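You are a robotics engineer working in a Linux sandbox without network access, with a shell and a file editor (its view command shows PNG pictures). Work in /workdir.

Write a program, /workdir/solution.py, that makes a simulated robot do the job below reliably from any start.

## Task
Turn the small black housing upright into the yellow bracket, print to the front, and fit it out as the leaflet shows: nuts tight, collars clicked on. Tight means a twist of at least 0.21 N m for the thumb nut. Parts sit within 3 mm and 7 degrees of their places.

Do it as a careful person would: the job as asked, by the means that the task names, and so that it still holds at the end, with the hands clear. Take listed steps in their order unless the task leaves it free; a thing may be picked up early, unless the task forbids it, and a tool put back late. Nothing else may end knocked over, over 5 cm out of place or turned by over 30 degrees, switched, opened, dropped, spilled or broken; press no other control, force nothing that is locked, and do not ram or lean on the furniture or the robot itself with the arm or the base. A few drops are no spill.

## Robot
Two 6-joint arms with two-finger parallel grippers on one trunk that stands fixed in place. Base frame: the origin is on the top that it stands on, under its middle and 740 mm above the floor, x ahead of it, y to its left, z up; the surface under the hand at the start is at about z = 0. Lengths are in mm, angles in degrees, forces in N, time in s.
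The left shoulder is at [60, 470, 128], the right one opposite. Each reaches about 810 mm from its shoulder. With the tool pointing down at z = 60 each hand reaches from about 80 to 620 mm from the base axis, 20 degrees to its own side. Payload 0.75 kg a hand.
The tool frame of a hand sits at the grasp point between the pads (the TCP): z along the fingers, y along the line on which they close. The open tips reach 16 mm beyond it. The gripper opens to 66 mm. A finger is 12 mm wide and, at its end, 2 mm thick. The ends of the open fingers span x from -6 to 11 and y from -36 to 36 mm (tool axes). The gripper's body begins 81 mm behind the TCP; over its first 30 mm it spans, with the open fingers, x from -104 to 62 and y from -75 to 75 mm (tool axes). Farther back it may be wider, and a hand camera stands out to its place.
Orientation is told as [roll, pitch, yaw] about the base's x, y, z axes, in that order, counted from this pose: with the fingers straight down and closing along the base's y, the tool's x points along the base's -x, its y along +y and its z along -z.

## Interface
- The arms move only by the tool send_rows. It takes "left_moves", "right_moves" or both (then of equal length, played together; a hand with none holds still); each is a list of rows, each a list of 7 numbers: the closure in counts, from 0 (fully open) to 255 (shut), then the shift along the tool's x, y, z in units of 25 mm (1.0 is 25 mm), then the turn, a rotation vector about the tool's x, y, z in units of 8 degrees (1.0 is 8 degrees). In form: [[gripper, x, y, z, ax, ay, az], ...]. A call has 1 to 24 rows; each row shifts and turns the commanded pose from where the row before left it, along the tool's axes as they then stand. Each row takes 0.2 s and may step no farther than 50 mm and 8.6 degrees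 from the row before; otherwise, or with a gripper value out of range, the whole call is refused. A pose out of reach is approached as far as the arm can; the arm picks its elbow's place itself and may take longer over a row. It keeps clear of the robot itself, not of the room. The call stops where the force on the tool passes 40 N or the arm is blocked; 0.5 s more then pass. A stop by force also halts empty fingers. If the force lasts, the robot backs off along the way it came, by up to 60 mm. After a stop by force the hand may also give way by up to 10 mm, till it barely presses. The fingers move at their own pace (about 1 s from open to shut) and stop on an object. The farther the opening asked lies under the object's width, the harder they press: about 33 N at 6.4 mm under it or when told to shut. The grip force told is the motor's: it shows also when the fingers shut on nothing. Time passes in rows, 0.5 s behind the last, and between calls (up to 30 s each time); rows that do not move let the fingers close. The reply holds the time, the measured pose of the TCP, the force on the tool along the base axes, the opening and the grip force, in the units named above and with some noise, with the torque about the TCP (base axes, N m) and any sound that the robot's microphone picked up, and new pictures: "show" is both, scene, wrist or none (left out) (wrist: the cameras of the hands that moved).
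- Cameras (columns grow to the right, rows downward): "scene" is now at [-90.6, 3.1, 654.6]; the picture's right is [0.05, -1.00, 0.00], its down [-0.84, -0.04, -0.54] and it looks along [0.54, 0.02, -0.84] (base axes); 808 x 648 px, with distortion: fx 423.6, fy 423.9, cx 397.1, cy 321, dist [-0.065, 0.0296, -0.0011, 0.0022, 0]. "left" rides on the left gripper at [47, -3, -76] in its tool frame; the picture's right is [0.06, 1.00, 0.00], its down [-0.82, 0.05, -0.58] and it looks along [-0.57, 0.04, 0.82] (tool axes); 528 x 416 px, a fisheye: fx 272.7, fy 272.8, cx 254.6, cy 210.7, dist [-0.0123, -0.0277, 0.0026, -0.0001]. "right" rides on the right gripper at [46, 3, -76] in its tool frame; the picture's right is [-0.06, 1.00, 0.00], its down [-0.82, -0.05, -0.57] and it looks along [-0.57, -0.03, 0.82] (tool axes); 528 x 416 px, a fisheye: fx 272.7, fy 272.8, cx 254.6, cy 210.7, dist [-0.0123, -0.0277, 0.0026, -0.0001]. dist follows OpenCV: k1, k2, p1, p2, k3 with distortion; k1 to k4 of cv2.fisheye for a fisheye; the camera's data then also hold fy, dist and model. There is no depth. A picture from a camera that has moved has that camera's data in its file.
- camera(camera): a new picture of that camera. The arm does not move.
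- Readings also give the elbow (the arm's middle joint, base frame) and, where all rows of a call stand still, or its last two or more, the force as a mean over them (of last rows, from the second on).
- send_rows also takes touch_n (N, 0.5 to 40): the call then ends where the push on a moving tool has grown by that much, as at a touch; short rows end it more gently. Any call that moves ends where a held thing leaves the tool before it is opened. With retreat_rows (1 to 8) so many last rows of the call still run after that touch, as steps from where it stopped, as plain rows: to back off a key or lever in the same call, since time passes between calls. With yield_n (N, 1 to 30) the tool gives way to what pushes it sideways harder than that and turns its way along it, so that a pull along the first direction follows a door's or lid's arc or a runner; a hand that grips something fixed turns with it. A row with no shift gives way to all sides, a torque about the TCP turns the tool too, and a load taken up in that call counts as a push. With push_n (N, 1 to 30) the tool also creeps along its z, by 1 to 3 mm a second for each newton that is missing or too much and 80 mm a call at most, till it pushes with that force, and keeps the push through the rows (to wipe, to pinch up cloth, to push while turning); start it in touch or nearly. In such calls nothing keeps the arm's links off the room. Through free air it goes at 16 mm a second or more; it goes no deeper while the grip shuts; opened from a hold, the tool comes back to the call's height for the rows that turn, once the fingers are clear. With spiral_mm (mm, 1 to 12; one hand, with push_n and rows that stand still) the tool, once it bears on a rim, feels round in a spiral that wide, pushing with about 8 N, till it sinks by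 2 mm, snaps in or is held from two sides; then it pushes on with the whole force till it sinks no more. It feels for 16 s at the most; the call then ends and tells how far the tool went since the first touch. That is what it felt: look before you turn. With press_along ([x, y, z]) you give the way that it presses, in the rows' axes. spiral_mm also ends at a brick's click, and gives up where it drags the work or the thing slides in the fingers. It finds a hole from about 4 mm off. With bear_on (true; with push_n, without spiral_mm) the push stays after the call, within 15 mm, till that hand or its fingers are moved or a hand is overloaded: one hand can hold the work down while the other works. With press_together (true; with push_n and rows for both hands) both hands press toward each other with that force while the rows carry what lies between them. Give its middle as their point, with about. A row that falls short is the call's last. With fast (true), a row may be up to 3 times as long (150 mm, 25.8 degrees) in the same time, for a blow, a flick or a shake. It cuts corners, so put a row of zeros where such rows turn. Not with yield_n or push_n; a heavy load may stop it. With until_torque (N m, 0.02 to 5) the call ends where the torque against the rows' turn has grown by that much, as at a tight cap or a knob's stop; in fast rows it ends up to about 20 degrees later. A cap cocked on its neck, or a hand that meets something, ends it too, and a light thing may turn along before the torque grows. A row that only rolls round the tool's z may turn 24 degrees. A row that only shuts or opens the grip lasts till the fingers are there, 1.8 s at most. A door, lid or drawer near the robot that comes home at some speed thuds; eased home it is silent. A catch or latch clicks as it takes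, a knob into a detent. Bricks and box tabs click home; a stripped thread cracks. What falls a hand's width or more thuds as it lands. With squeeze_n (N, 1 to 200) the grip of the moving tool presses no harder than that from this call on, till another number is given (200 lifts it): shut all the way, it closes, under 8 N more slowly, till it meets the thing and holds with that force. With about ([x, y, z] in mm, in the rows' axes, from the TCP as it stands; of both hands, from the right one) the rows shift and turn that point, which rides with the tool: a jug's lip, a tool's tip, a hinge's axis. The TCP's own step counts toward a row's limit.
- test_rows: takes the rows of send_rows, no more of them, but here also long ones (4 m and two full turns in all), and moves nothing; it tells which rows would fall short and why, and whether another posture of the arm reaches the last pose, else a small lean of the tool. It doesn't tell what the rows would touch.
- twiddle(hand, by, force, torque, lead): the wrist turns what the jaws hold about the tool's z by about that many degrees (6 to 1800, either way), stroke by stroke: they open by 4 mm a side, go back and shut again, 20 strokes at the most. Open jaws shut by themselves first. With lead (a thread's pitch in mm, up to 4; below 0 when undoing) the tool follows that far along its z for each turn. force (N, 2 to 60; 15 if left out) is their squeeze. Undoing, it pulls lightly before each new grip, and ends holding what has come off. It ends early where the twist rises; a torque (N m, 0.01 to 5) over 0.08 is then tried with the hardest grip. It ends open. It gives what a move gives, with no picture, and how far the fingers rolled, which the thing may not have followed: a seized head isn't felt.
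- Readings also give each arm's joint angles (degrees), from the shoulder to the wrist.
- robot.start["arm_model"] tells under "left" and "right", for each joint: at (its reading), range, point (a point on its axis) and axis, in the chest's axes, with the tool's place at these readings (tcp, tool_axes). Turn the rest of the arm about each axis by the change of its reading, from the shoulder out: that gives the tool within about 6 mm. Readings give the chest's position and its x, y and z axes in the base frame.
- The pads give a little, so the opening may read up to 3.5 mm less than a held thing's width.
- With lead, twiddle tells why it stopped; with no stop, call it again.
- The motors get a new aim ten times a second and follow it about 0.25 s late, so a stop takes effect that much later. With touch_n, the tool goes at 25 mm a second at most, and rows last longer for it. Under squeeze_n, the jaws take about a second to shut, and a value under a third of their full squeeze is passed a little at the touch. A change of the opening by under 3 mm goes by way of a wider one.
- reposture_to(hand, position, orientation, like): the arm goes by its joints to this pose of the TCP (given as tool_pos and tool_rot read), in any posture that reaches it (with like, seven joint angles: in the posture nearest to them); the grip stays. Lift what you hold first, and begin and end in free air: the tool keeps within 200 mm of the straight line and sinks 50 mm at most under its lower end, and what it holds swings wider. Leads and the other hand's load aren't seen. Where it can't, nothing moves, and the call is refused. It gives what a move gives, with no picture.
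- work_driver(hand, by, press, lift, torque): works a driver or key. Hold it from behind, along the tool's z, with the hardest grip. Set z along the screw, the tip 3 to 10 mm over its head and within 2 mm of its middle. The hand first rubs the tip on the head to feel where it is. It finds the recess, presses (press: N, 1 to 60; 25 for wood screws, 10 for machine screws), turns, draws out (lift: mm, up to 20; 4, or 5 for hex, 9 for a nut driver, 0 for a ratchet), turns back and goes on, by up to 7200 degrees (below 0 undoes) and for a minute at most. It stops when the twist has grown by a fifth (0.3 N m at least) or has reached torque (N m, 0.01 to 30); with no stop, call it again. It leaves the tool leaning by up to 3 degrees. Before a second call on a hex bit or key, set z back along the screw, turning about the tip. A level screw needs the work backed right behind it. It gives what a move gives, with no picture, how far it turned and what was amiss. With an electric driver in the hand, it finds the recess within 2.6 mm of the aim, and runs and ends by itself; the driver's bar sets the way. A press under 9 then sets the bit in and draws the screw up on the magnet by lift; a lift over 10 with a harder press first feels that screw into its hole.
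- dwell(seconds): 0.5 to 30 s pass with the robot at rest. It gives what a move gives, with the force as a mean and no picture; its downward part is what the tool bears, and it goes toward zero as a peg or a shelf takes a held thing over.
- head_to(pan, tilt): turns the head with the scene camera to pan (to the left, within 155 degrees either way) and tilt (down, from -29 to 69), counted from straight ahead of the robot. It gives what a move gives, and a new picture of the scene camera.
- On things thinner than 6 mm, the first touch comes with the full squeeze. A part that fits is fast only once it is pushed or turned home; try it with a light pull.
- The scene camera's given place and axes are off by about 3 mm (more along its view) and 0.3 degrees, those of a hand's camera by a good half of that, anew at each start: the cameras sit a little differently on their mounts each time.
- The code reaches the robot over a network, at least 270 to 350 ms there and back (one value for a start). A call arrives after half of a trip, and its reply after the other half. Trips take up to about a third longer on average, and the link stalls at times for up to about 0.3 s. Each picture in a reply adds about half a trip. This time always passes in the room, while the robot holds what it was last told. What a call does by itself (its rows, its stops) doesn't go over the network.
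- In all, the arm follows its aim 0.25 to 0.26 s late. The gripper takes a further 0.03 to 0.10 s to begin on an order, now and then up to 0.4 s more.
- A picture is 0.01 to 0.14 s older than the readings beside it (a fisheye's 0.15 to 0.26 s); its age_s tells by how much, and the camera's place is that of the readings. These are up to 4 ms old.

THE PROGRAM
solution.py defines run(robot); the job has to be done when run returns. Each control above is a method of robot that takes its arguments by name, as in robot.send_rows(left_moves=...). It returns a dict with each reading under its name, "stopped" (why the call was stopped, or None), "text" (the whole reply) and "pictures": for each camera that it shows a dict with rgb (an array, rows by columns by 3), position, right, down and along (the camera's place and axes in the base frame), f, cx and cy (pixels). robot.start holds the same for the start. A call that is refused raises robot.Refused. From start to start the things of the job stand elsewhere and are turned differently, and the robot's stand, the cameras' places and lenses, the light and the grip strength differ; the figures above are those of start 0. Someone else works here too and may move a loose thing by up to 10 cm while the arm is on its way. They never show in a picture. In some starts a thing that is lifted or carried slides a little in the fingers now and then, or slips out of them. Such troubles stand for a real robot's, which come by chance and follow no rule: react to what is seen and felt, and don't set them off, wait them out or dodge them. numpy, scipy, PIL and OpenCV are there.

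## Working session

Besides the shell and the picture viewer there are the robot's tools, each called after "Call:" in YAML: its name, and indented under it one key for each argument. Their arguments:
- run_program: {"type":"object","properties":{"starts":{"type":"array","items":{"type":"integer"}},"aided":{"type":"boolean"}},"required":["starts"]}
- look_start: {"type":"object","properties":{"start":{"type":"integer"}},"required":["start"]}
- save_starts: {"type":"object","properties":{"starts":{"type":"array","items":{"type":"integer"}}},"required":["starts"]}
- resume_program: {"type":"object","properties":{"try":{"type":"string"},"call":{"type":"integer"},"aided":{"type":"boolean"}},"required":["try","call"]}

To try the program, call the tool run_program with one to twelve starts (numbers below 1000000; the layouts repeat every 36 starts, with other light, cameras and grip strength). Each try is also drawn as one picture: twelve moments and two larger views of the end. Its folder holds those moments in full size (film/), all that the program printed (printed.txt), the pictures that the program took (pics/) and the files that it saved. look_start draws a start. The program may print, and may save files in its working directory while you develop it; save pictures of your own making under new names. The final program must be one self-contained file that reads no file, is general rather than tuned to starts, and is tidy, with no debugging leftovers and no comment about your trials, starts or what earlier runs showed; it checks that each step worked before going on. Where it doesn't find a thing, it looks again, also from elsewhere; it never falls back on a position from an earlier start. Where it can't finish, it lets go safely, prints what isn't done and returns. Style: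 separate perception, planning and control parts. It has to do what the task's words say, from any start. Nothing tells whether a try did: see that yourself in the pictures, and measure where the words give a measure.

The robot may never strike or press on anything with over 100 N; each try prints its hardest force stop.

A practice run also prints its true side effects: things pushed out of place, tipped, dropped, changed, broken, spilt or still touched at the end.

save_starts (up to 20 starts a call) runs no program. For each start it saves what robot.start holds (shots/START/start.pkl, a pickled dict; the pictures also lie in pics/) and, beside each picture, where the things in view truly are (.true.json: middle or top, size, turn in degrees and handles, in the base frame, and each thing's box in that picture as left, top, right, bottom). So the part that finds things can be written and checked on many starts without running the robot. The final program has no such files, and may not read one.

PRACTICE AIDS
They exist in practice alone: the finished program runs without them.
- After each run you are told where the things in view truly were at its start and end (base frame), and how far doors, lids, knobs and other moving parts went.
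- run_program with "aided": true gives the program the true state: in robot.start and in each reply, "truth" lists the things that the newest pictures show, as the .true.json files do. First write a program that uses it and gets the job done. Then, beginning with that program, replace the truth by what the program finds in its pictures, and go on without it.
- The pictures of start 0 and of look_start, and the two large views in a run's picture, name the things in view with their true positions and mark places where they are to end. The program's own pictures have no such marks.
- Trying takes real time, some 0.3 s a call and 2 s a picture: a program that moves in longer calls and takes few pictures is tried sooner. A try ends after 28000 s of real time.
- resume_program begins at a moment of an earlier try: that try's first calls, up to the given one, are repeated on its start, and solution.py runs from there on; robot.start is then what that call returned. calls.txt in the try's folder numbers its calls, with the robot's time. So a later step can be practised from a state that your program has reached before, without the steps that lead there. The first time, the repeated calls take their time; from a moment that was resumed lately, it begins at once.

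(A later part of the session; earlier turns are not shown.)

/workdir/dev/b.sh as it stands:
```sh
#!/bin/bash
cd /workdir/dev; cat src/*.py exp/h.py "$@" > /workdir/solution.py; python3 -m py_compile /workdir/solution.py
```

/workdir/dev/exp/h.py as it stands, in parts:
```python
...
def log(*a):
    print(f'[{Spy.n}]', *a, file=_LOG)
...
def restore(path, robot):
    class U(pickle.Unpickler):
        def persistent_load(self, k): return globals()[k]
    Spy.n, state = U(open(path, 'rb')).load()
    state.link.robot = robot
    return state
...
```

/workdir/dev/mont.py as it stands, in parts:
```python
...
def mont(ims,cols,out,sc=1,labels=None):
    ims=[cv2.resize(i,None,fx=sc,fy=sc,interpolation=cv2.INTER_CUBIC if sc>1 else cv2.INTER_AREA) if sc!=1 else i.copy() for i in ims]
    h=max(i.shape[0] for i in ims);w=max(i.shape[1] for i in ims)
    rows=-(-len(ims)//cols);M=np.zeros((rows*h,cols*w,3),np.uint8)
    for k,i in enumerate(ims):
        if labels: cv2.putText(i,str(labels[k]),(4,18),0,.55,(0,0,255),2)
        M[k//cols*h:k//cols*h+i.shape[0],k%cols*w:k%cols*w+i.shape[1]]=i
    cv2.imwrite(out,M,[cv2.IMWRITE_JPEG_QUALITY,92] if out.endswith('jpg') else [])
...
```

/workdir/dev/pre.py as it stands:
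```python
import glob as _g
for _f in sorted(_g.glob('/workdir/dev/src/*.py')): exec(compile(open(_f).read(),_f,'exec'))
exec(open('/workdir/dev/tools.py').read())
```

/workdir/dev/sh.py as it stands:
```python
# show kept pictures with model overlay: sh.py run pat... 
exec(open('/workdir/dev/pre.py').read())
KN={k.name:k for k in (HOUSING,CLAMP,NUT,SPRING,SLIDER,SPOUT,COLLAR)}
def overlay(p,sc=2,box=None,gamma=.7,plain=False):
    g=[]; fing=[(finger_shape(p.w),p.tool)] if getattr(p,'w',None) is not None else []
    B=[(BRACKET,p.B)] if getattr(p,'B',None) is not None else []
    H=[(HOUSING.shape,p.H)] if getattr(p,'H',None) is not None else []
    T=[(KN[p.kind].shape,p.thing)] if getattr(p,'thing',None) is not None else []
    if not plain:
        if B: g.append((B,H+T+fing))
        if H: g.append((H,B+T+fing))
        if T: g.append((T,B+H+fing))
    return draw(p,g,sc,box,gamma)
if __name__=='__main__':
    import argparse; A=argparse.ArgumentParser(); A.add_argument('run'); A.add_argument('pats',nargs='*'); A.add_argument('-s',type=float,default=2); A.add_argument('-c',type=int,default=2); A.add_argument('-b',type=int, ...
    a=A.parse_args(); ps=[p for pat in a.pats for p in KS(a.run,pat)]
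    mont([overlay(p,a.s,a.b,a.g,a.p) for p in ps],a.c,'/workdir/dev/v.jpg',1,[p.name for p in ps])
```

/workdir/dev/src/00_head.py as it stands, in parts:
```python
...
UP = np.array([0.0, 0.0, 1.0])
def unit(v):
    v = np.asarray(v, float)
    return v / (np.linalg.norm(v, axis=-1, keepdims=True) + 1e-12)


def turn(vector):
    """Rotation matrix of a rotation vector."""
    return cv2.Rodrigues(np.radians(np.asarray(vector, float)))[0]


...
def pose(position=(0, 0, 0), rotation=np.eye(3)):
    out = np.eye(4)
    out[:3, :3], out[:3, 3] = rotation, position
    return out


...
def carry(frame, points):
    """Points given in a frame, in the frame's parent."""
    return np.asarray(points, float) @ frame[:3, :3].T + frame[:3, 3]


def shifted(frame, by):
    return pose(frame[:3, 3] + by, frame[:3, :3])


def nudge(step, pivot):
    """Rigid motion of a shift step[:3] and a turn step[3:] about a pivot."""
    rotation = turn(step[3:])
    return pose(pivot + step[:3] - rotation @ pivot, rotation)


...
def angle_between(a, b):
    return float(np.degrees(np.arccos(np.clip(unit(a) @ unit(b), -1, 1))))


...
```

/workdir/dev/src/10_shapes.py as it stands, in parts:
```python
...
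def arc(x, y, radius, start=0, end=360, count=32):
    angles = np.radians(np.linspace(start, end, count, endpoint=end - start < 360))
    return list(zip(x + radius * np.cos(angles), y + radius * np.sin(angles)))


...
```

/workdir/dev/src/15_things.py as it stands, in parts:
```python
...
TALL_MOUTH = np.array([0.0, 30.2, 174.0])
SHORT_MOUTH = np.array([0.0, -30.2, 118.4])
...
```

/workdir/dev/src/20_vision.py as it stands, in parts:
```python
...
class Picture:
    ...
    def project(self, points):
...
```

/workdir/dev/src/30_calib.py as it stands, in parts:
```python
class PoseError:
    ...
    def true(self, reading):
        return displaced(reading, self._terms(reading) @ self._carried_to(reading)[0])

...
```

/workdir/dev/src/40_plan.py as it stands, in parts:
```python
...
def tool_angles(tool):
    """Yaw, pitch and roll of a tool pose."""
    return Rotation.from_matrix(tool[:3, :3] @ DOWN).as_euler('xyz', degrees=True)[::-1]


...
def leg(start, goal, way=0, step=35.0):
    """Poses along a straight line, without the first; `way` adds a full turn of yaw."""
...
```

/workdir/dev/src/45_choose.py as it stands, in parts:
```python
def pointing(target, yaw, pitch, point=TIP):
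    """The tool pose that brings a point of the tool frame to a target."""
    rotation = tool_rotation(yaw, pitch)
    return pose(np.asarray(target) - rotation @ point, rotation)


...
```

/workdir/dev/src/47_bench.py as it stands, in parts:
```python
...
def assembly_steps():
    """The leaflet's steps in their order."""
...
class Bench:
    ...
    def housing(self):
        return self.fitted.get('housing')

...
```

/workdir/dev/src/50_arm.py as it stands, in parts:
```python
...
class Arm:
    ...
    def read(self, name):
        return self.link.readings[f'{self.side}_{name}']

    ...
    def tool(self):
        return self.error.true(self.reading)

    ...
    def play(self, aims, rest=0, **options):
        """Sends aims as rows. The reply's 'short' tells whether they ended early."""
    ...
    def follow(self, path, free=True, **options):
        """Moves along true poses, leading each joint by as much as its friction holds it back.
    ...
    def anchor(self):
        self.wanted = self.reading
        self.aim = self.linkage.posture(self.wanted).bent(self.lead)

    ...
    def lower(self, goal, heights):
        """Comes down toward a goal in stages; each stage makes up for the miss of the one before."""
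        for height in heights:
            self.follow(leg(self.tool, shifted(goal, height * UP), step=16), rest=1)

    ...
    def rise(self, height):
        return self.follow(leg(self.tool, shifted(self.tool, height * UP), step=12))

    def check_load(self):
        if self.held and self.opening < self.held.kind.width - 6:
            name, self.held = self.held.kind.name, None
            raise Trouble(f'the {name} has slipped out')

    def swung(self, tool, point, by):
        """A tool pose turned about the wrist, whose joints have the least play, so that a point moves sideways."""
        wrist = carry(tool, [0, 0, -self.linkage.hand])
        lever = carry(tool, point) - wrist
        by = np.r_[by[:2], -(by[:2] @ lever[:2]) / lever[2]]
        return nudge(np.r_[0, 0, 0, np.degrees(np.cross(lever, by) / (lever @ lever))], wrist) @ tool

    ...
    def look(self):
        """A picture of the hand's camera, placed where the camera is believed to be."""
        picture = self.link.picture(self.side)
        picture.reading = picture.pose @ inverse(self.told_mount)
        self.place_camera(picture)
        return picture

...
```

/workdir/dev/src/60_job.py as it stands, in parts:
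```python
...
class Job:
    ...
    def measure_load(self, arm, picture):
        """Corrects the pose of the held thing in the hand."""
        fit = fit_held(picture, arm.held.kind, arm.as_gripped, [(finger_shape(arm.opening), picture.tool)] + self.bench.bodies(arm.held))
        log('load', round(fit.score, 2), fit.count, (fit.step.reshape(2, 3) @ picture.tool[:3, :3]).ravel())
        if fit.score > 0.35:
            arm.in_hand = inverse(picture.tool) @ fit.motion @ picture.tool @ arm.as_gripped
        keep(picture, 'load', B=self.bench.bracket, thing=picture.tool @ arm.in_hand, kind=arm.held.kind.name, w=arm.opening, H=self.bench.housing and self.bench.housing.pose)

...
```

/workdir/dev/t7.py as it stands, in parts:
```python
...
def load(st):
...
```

View /workdir/dev/v.jpg

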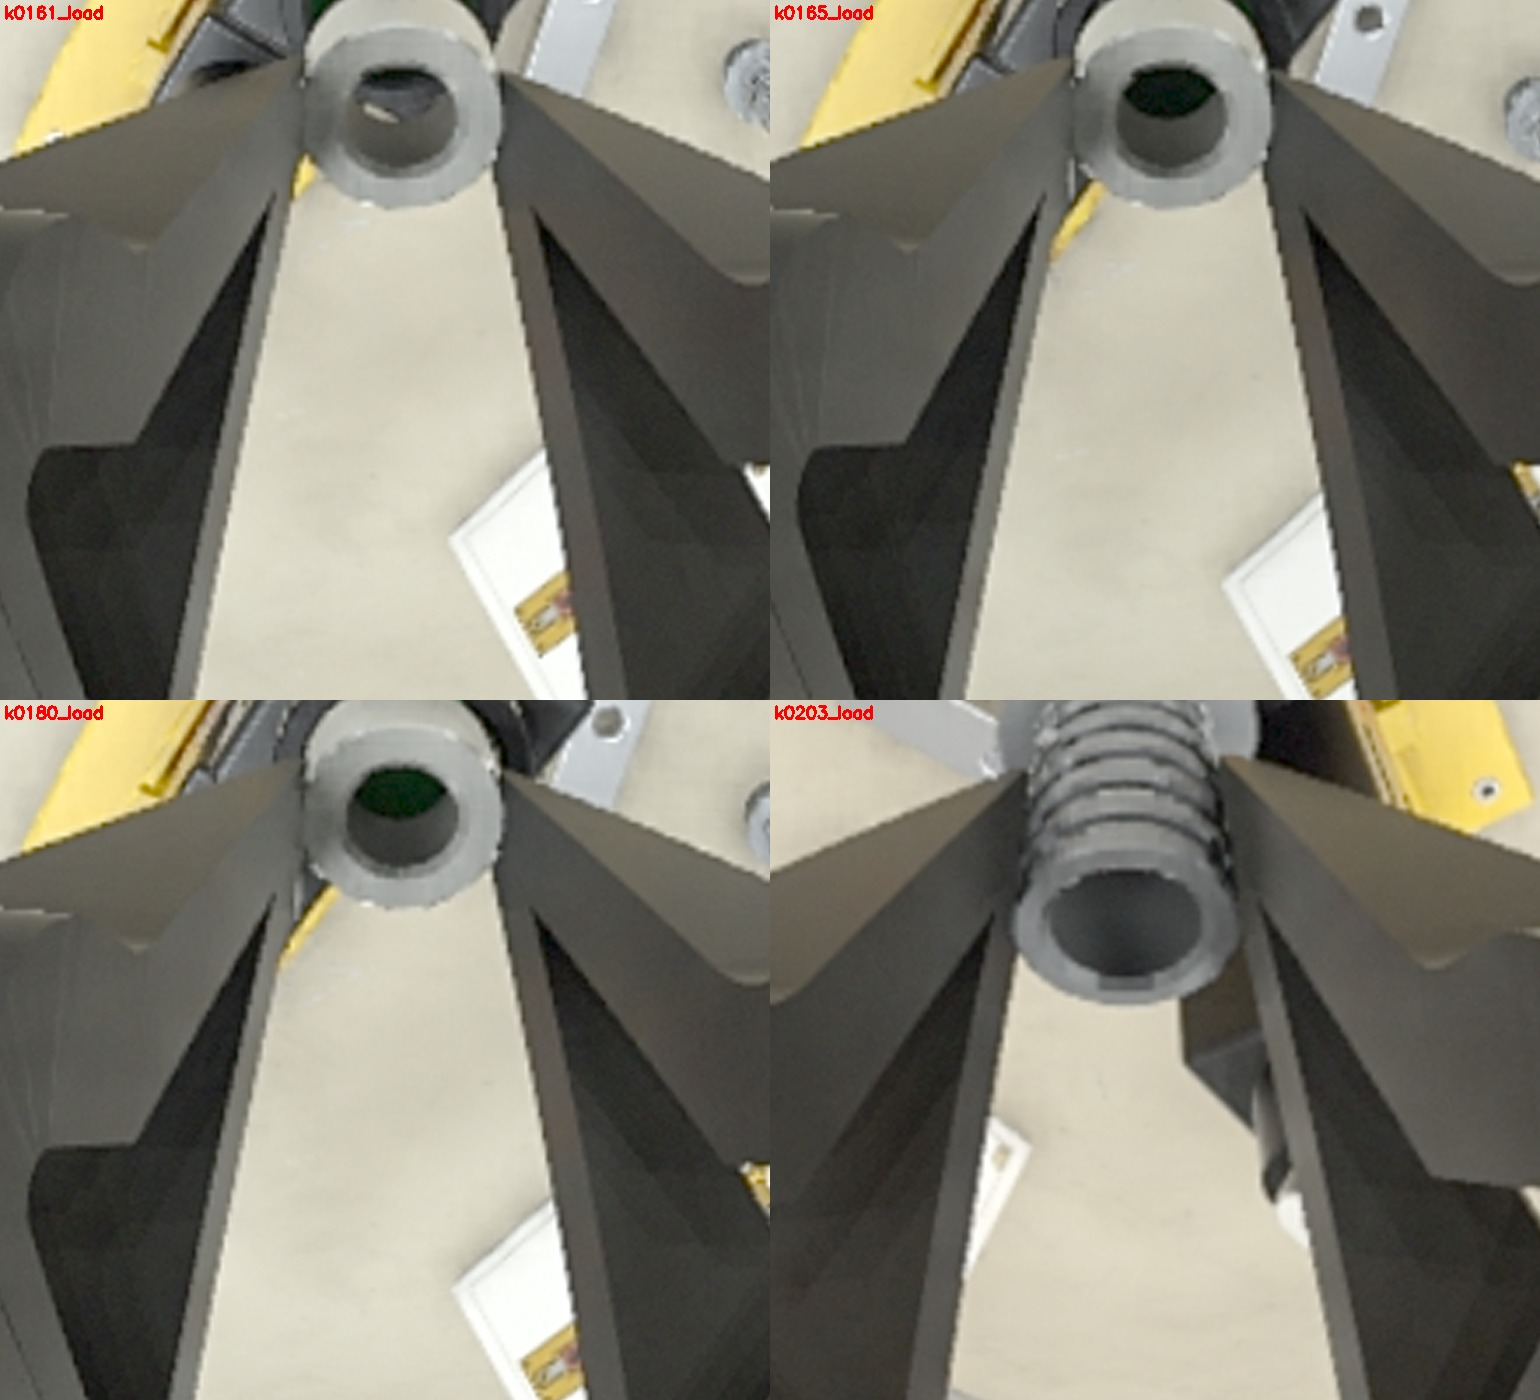

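```bash
cd /workdir/dev; cat > t18.py <<'E'
exec(open('/workdir/dev/sh.py').read().split("if __name__")[0])
ps=[KS('015',x)[0] for x in ('0161_load','0165_load','0180_load','0199_load','0203_load','0216_load')]
ims=[]
for p in ps:
    box=(195,50,335,190); sc=3.6
    im=overlay(p,sc,None,.5,True)
    for m in (TALL_MOUTH,SHORT_MOUTH):
        for r in (11.45,15.4):
            for u,v in p.project(carry(p.H,[(x,y,m[2]) for x,y in arc(0,m[1],r,count=40)])): cv2.circle(im,(int((u+.5)*sc),int((v+.5)*sc)),1,(0,255,255),-1)
    for u,v in p.project(carry(p.thing,[(x,y,0) for x,y in arc(0,0,11,count=40)])): cv2.circle(im,(int((u+.5)*sc),int((v+.5)*sc)),1,(255,0,255),-1)
    ims.append(im[int(box[1]*sc):int(box[3]*sc),int(box[0]*sc):int(box[2]*sc)])
mont(ims,3,'v.jpg',1,[p.name for p in ps])
E
python3 t18.py
```

```text
(no output)
```

View /workdir/dev/v.jpg

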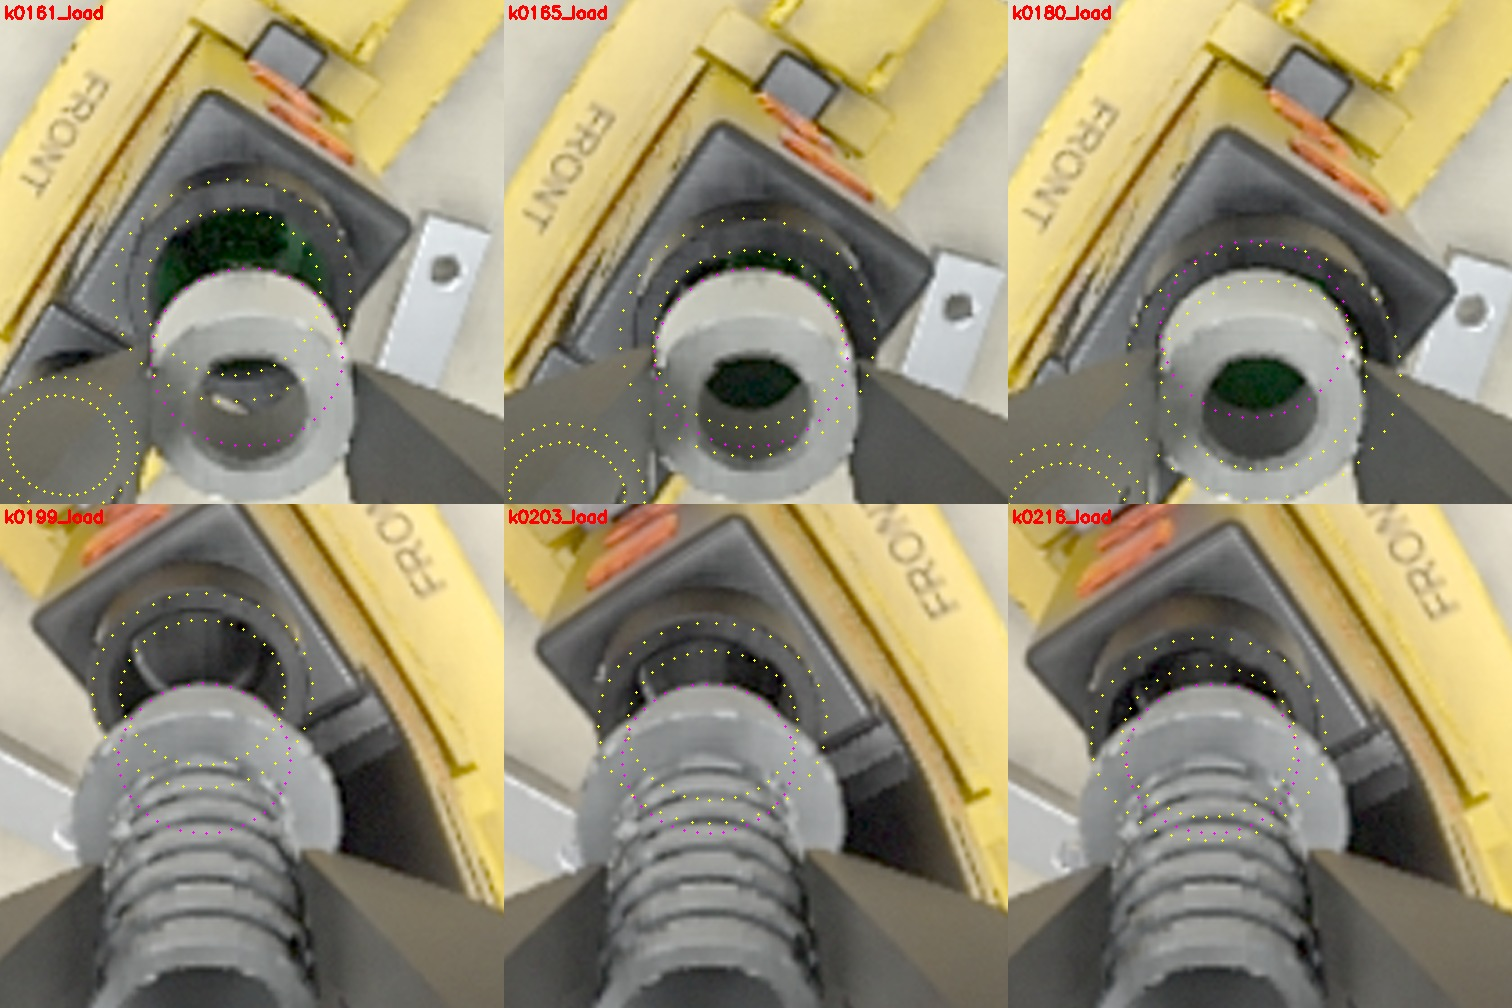

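```bash
cd /workdir/dev; cat > tr.py <<'E'
# compare kept estimates with the truth
exec(open('/workdir/dev/sh.py').read().split("if __name__")[0])
def cmp(run,pat='*'):
  for d in sorted(glob.glob(f'/workdir/runs/{run}*')):
    C={c[0]:c for c in pickle.load(open(d+'/calls.pkl','rb'))['calls']}
    for p in [KP(f) for f in sorted(glob.glob(d+f'/k*{pat}*.pkl'))]:
        if getattr(p,'thing',None) is None: continue
        n=int(p.name[1:5]); tr=[t for t in C[n][3].get('truth',[]) if p.kind.split()[-1] in t['name']]
        c=carry(p.thing,[0,0,KN[p.kind].height/2])
        if not tr: print(p.name,p.kind,'no truth'); continue
        t=min(tr,key=lambda t:np.linalg.norm(c-t['centre'])); e=c-t['centre']
        print(d[-9:],p.name,p.kind[-6:],t['centre'],'err',e.round(1),'tool axes',(e@p.tool[:3,:3]).round(1),'tilt',t['tilt'],round(angle_between(p.thing[:3,2],UP),1),'B',p.B[:3,3].round(1))
if __name__=='__main__':
    for r in sys.argv[1:]: cmp(r)
E
python3 tr.py 011 012 013 015; python3 -c "
import json;print(json.load(open('/workdir/shots/0/pics/000_scene.true.json'))['things'][2])"
```

```text
11_start0 k0031_measure ousing [348.0, 332.0, 19.0] err [-3.4 -2.2 -0.5] tool axes [ 2.2 -2.   2.8] tilt 90 89.9 B [301.7  49.6   0. ]
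11_start0 k0040_load ousing [290.0, 323.0, 119.0] err [-4.  -0.2 -2. ] tool axes [ 4.1 -0.2 -1.7] tilt 0 1.2 B [301.7  49.6   0. ]
11_start0 k0049_measure ousing [297.0, 320.0, 87.0] err [-3.  -0.9 -1.8] tool axes [ 3.2 -0.9  1.3] tilt 0 0.2 B [301.7  49.6   0. ]
11_start0 k0058_load ousing [305.0, 50.0, 163.0] err [-3.5 -0.9  1.4] tool axes [ 3.2 -0.9 -2. ] tilt 1 1.0 B [301.7  49.6   0. ]
11_start0 k0062_load ousing [305.0, 50.0, 144.0] err [-4.  -0.7 -0.6] tool axes [ 4.  -0.7 -0.2] tilt 1 0.7 B [301.7  49.6   0. ]
11_start0 k0069_load ousing [306.0, 50.0, 99.0] err [-3.8 -0.4 -0.1] tool axes [ 3.7 -0.4 -0.6] tilt 1 0.3 B [301.7  49.6   0. ]
11_start0 k0076_measure  clamp [527.0, -281.0, 6.0] err [-4.  -0.6 -0.4] tool axes [4.  0.8 0.5] tilt 0 0.2 B [301.7  49.6   0. ]
11_start0 k0085_load  clamp [304.0, -35.0, 119.0] err [-4.6 -0.7 -2.8] tool axes [-0.6 -4.7  2.7] tilt 1 2.4 B [301.7  49.6   0. ]
11_start0 k0089_load  clamp [307.0, -34.0, 108.0] err [-4.8  1.7 -1.1] tool axes [ 1.6 -4.8  1.2] tilt 12 7.5 B [301.7  49.6   0. ]
11_start0 k0095_load  clamp [304.0, -36.0, 104.0] err [ -5.    6.  -19.2] tool axes [ 7.4 -5.4 18.6] tilt 19 2.0 B [301.7  49.6   0. ]
11_start0 k0102_measure  clamp [397.0, 63.0, 6.0] err [-2.5 -3.7 -5. ] tool axes [-3.7 -3.7  4.2] tilt 0 0.0 B [301.7  49.6   0. ]
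12_start0 k0076_measure  clamp [527.0, -281.0, 6.0] err [-4.4 -0.9 -2.8] tool axes [4.4 0.6 2.9] tilt 0 0.0 B [301.7  49.6   0. ]
12_start0 k0085_load  clamp [306.0, -42.0, 121.0] err [-4.1 -1.  -3.1] tool axes [-1.  -4.2  3. ] tilt 1 3.1 B [301.7  49.6   0. ]
12_start0 k0089_load  clamp [305.0, -38.0, 105.0] err [-4.6 -1.1 -2.8] tool axes [-1.3 -4.6  2.8] tilt 2 1.5 B [301.7  49.6   0. ]
12_start0 k0095_load  clamp [306.0, -36.0, 67.0] err [-4.5 -1.2 -1. ] tool axes [-1.2 -4.5  0.9] tilt 2 0.3 B [301.7  49.6   0. ]
12_start0 k0101_measure mb nut [270.0, -254.0, 8.0] err [-3.1 -1.  -0.3] tool axes [2.8 1.7 0.3] tilt 0 0.0 B [301.7  49.6   0. ]
12_start0 k0110_load mb nut [306.0, -55.0, 116.0] err [-3.8 -1.3 -0.9] tool axes [3.  2.6 1. ] tilt 1 0.2 B [301.7  49.6   0. ]
12_start0 k0114_load mb nut [306.0, -52.0, 107.0] err [-3.7 -2.6 -0.4] tool axes [4.1 1.9 0.5] tilt 1 0.1 B [301.7  49.6   0. ]
13_start0 k0101_measure mb nut [270.0, -254.0, 8.0] err [-3.  -0.8 -1.3] tool axes [2.6 1.7 1.2] tilt 0 0.0 B [301.7  49.6   0. ]
13_start0 k0110_load mb nut [304.0, -55.0, 118.0] err [-3.1 -1.4 -2.6] tool axes [2.7 1.9 2.6] tilt 1 1.0 B [301.7  49.6   0. ]
13_start0 k0114_load mb nut [307.0, -53.0, 107.0] err [-3.7 -2.  -0.2] tool axes [3.6 2.1 0.3] tilt 1 0.7 B [301.7  49.6   0. ]
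15_start0 k0076_measure  clamp [527.0, -281.0, 6.0] err [-4.5 -0.9 -1. ] tool axes [4.6 0.7 1.1] tilt 0 0.0 B [301.7  49.6   0. ]
15_start0 k0085_load  clamp [305.0, -43.0, 120.0] err [-4.4 -0.9 -4.2] tool axes [-0.8 -4.5  4.1] tilt 1 3.1 B [301.7  49.6   0. ]
15_start0 k0089_load  clamp [305.0, -40.0, 104.0] err [-5.  -0.8 -3. ] tool axes [-0.9 -5.   2.9] tilt 2 2.1 B [301.7  49.6   0. ]
15_start0 k0106_load  clamp [306.0, -36.0, 66.0] err [-4.1 -1.3 -2. ] tool axes [-1.3 -4.1  2.1] tilt 1 0.7 B [301.7  49.6   0. ]
15_start0 k0116_measure spring [472.0, 182.0, 23.0] err [-3.7 -1.8 -0.4] tool axes [ 1.9 -3.7  0. ] tilt 0 0.1 B [301.7  49.6   0. ]
15_start0 k0125_load spring [304.0, 80.0, 232.0] err [-3.1 -2.1 -2.8] tool axes [ 0.3 -3.8  2.7] tilt 1 2.4 B [301.7  49.6   0. ]
15_start0 k0129_load spring [305.0, 83.0, 216.0] err [-3.  -1.5 -2. ] tool axes [ 0.5 -3.3  2. ] tilt 2 0.9 B [301.7  49.6   0. ]
15_start0 k0142_load spring [304.0, 80.0, 186.0] err [-3.8 -0.5 -2. ] tool axes [ 1.8 -3.5  1.7] tilt 1 0.8 B [301.7  49.6   0. ]
15_start0 k0152_measure slider [194.0, 165.0, 7.0] err [-2.4  0.  -0.4] tool axes [ 0.9 -2.2  0.4] tilt 0 0.0 B [301.7  49.6   0. ]
15_start0 k0161_load slider [306.0, 79.0, 213.0] err [-3.1  0.4 -3.1] tool axes [ 1.9 -2.5  3.1] tilt 0 1.4 B [301.7  49.6   0. ]
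15_start0 k0165_load slider [304.0, 81.0, 203.0] err [-3.2 -0.1 -2.9] tool axes [ 1.4 -2.8  3. ] tilt 2 0.6 B [301.7  49.6   0. ]
15_start0 k0180_load slider [302.0, 81.0, 192.0] err [-3.7  1.8 -6.7] tool axes [ 3.3 -2.3  6.7] tilt 1 1.9 B [301.7  49.6   0. ]
15_start0 k0190_measure  spout [182.0, -120.0, 25.0] err [-3.2 -2.6 -0.8] tool axes [3.5 2.3 0.1] tilt 0 0.2 B [301.7  49.6   0. ]
15_start0 k0199_load  spout [307.0, 24.0, 172.0] err [-4.5 -1.7 -1.4] tool axes [3.9 3.1 0.5] tilt 1 0.8 B [301.7  49.6   0. ]
15_start0 k0203_load  spout [306.0, 23.0, 165.0] err [-3.9 -2.4 -1. ] tool axes [4.2 2.1 0.2] tilt 2 0.3 B [301.7  49.6   0. ]
15_start0 k0216_load  spout [305.0, 23.0, 161.0] err [-4.  -2.6 -1.3] tool axes [4.4 2.2 0.4] tilt 1 0.8 B [301.7  49.6   0. ]
{'name': 'white slider', 'centre': [194.0, 165.0, 7.0], 'size': [22.0, 22.0, 14.0], 'yaw': -53.0, 'tilt': 0, 'foot_top_z': [0.0, 14.0], 'box': [301, 377, 315, 392]}
```

```bash
cd /workdir/dev; cat > exp/x11.py <<'E'
def tru(job, name):
    return [(t['centre'], t['tilt']) for t in job.link.robot.truth if name in t['name'] and t['centre'][2] > 60]
def trial(job, arm, step, method, ex, ey, name, dz):
    goal = job.bench.goal(step); H = job.bench.housing.pose
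    rot = TOOL0[:3, :3]
    rim = carry(goal, [0, 0, step.entry])
    arm.follow(leg(arm.tool, pointing(rim + 22 * UP, *tool_angles(TOOL0)[:2], arm.in_hand[:3, 3]), step=12), rest=1)
    p = arm.look(); job.measure_load(arm, p)
    t0 = tru(job, name)
    foot = arm.in_hand[:3, 3] + dz * unit(arm.in_hand[:3, 3] - arm.mount[:3, 3])
    rot = nudge(np.r_[0, 0, 0, np.degrees(np.cross((rot @ arm.in_hand[:3, :3])[:, 2], UP))], np.zeros(3))[:3, :3] @ rot
    X = unit(rot[:, 0] * [1, 1, 0]); Y = unit(rot[:, 1] * [1, 1, 0])
    def at(x, y, z, lean=0):
        R = turn(lean * np.cross(UP, X)) @ rot
        return pose(rim + (ex + x) * X + (ey + y) * Y + z * UP - R @ foot, R)
    def rel(): 
        d = carry(arm.tool, foot) - rim; return np.array([d @ X, d @ Y, d[2]])
    out = []
    t = arm.link.readings['t']
    if method == 'spiral':
        arm.lower(at(0, 0, 0), (12, 5)); out.append(rel())
        r = arm.play([], rest=3, push_n=4, spiral_mm=4); out.append(rel())
    elif method == 'sweep':
        arm.lower(at(-3, 0, 0, 8), (12, 5)); out.append(rel())
        arm.play([], rest=3, push_n=2); out.append(rel())
        base = arm.aim
        arm.play([shifted(base, k * 0.9 * X + 1.5 * np.sin(k * np.pi / 2) * Y) for k in range(1, 13)], push_n=2); out.append(rel())
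    elif method == 'circle':
        arm.lower(at(0, 0, 0), (12, 5)); out.append(rel())
        arm.play([], rest=3, push_n=2); out.append(rel())
        base = arm.aim
        arm.play([arm.swung(base, foot, (2 + k / 6) * np.array([np.cos(k), np.sin(k)])) for k in range(23)] + [base], push_n=2); out.append(rel())
    F = arm.read('force'); t = arm.link.readings['t'] - t
    arm.look()
    log('TRIAL', method, (ex, ey), *out, 'F', F, 't %.0f' % t, t0, '->', tru(job, name))
    arm.lead = np.zeros(6); arm.anchor(); arm.rise(18)
def experiment(robot):
    global TOOL0
    job = restore('/workdir/runs/015_start0/cp_slider_over.pkl', robot); steps = assembly_steps()
    arm = job.arms['left']; TOOL0 = arm.tool
    for method in ('sweep', 'circle', 'spiral'):
        for ex, ey in ((0, 0), (2, 0), (-2, 0), (0, 1.5), (1.5, -1.5), (-1.5, -1.5)):
            trial(job, arm, steps[6], method, ex, ey, 'slider', -3.3)
            arm.check_load()
E
./b.sh exp/x11.py
```

```text
(no output)
```

Call:
resume_program:
  try: "015_start0"
  call: 169
  aided: true

```text
start 0: the program ran to its end; ended at 544 s after 138 calls; force stops 0; side effects: guide slider is still touched; picture: runs/017_start0/film.png
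truly, at the start (base frame, mm): small black housing middle [348.0, 332.0, 19.0], turned -86.0 degrees; green spring middle [472.0, 182.0, 23.0], turned 52.0 degrees; white slider middle [194.0, 165.0, 7.0], turned -53.0 degrees; toe clamp middle [397.0, 63.0, 6.0], turned 110.0 degrees; grey hose spout middle [182.0, -120.0, 25.0], turned -46.0 degrees; toe clamp middle [527.0, -281.0, 6.0], turned 19.0 degrees; grey hose spout middle [464.0, 91.0, 25.0], turned 99.0 degrees; thumb nut middle [181.0, -223.0, 8.0], turned 100.0 degrees; orange collar middle [346.0, -143.0, 10.0], turned -87.0 degrees; thumb nut middle [270.0, -254.0, 8.0], turned 48.0 degrees; orange collar middle [297.0, -338.0, 10.0], turned -133.0 degrees; leaflet middle [611.0, 41.0, 133.0], turned -89.0 degrees
truly, at the end (base frame, mm): small black housing middle [305.0, 50.0, 99.0], turned -90.0 degrees; green spring middle [305.0, 80.0, 135.0], turned 6.0 degrees; white slider middle [304.0, 80.0, 201.0], turned -48.0 degrees; toe clamp middle [397.0, 63.0, 6.0], turned 110.0 degrees; grey hose spout middle [182.0, -120.0, 25.0], turned -46.0 degrees; toe clamp middle [306.0, -37.0, 66.0], turned -90.0 degrees; grey hose spout middle [464.0, 91.0, 25.0], turned 99.0 degrees; thumb nut middle [181.0, -223.0, 8.0], turned 100.0 degrees; orange collar middle [346.0, -143.0, 10.0], turned -87.0 degrees; thumb nut middle [270.0, -254.0, 8.0], turned 48.0 degrees; orange collar middle [297.0, -338.0, 10.0], turned -133.0 degrees; leaflet middle [611.0, 41.0, 133.0], turned -89.0 degrees
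```

```bash
cd /workdir/dev; grep -E "TRIAL|Trace|Error" ../runs/017_start0/log.txt | cut -c1-230; grep -E "send_rows" ../runs/017_start0/log.txt | cut -c1-260 | sed -n '1,4p;25,40p'
```

```text
[176] TRIAL sweep (0, 0) [-2.8 -0.1  5.6] [-3.1  0.5  2.5] [ 4.6  0.4 -7.5] F [3.5, -6.0, 1.1] t 8 [([305.0, 78.0, 218.0], 1)] -> [([303.0, 84.0, 185.0], 7)]
[184] TRIAL sweep (2, 0) [-1.1 -1.3  4.6] [-0.9 -1.3  1.2] [ 6.3 -0.9 -8.1] F [3.1, -5.4, 4.1] t 8 [([305.0, 82.0, 229.0], 0)] -> [([301.0, 85.0, 185.0], 7)]
[192] TRIAL sweep (-2, 0) [-4.3 -0.8  5.5] [-4.8 -1.   2.5] [ 3.7 -1.  -5.5] F [3.5, -5.3, 1.7] t 8 [([305.0, 80.0, 226.0], 1)] -> [([302.0, 82.0, 188.0], 7)]
[200] TRIAL sweep (0, 1.5) [-2.6  2.2  5.2] [-3.3  2.3  3.8] [ 5.2  0.8 -7.7] F [2.4, -6.3, 1.4] t 8 [([304.0, 80.0, 226.0], 1)] -> [([303.0, 84.0, 185.0], 7)]
[208] TRIAL sweep (1.5, -1.5) [-1.6 -1.9  4.9] [-2.  -2.1  2.4] [ 6.7 -2.8 -6.9] F [3.1, -6.4, 1.0] t 9 [([305.0, 81.0, 228.0], 0)] -> [([299.0, 84.0, 186.0], 7)]
[216] TRIAL sweep (-1.5, -1.5) [-3.9 -2.2  4.9] [-4.7 -2.4  4. ] [ 4.9 -2.1  0.2] F [2.9, -5.1, 1.5] t 8 [([304.0, 81.0, 227.0], 0)] -> [([302.0, 82.0, 190.0], 6)]
[224] TRIAL circle (0, 0) [-0.1 -0.2  6. ] [0.5 0.  1.1] [ 2.1 -1.1 -8.4] F [1.8, -2.2, 2.1] t 11 [([305.0, 80.0, 224.0], 1)] -> [([305.0, 80.0, 184.0], 1)]
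[232] TRIAL circle (2, 0) [2.  0.2 4.9] [2.2 0.  1.5] [ 3.5 -0.8 -7.4] F [0.5, -1.4, 0.2] t 11 [([304.0, 79.0, 218.0], 2)] -> [([303.0, 81.0, 184.0], 0)]
[240] TRIAL circle (-2, 0) [-2.2  1.2  8.1] [-2.2  1.3  4.5] [-2.2  0.3  1. ] F [1.1, -2.3, 1.5] t 11 [([305.0, 80.0, 219.0], 1)] -> [([307.0, 77.0, 193.0], 0)]
[248] TRIAL circle (0, 1.5) [-0.6  1.7  4.7] [0.1 1.7 1.9] [ 1.6  0.5 -6.8] F [0.6, -2.3, 0.9] t 11 [([305.0, 80.0, 214.0], 1)] -> [([306.0, 80.0, 185.0], 1)]
[256] TRIAL circle (1.5, -1.5) [ 1.3 -2.7  5. ] [ 0.8 -2.5  2.5] [ 3.1 -5.   1. ] F [0.4, -2.7, 6.7] t 11 [([305.0, 80.0, 218.0], 1)] -> [([301.0, 78.0, 193.0], 1)]
[264] TRIAL circle (-1.5, -1.5) [-1.7 -2.2  5.3] [-1.7 -2.2  1.2] [-0.4 -2.1  0.7] F [2.7, -2.4, 5.1] t 10 [([306.0, 79.0, 220.0], 3)] -> [([304.0, 77.0, 193.0], 4)]
[271] TRIAL spiral (0, 0) [0.3 0.2 1.7] [ 3.7 -4.1 -8.4] F [2.2, -4.2, 7.8] t 22 [([305.0, 79.0, 218.0], 2)] -> [([300.0, 80.0, 185.0], 1)]
[278] TRIAL spiral (2, 0) [2.8 0.8 3.6] [ 2.5 -3.2 -8.5] F [3.9, -1.0, 11.1] t 22 [([304.0, 80.0, 218.0], 2)] -> [([301.0, 79.0, 184.0], 1)]
[285] TRIAL spiral (-2, 0) [-1.8 -0.7  2.5] [ 1.8 -0.5 -8.1] F [-1.1, 2.2, -2.0] t 10 [([304.0, 79.0, 216.0], 2)] -> [([304.0, 80.0, 184.0], 1)]
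[292] TRIAL spiral (0, 1.5) [-0.7  2.3  6.6] [ 2.8  0.4 -7.3] F [-0.4, 1.4, -1.6] t 11 [([304.0, 79.0, 215.0], 3)] -> [([304.0, 81.0, 184.0], 7)]
[299] TRIAL spiral (1.5, -1.5) [ 1.8 -1.7  4.9] [ 2.7  0.9 -7.2] F [-1.2, 0.8, -0.4] t 13 [([305.0, 79.0, 217.0], 4)] -> [([304.0, 82.0, 184.0], 2)]
[306] TRIAL spiral (-1.5, -1.5) [-1.7 -3.   6.2] [ 2.6 -0.5 -8.3] F [-1.3, 1.2, -1.4] t 18 [([304.0, 79.0, 217.0], 2)] -> [([304.0, 80.0, 184.0], 8)]
[174]     send_rows {'push_n': 2} 
[175]     send_rows {'push_n': 2} 
[182]     send_rows {'push_n': 2} 
[183]     send_rows {'push_n': 2} 
[270]     send_rows {'push_n': 4, 'spiral_mm': 4}  the left tool went since the first touch: [-5.4, 0.3, 0.5]
[277]     send_rows {'push_n': 4, 'spiral_mm': 4}  the left tool went since the first touch: [-3.6, -1.7, 0.3]
[284]     send_rows {'push_n': 4, 'spiral_mm': 4} stopped in row 3 (left hand): it sank and bears again, or is held from two sides; the commanded pose is now the measured one the left tool went since the first touch: [-1.5, 2.8, -8.9] stopped in row 3 (left ha
[291]     send_rows {'push_n': 4, 'spiral_mm': 4} stopped in row 3 (left hand): it sank and bears again, or is held from two sides; the commanded pose is now the measured one the left tool went since the first touch: [-4.1, 2.6, -8.9] stopped in row 3 (left ha
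[298]     send_rows {'push_n': 4, 'spiral_mm': 4} stopped in row 3 (left hand): it sank and bears again, or is held from two sides; the commanded pose is now the measured one the left tool went since the first touch: [1.8, 2.6, -9.7] stopped in row 3 (left han
[305]     send_rows {'push_n': 4, 'spiral_mm': 4} stopped in row 3 (left hand): it sank and bears again, or is held from two sides; the commanded pose is now the measured one the left tool went since the first touch: [-0.5, 5.3, -9.0] stopped in row 3 (left ha
```

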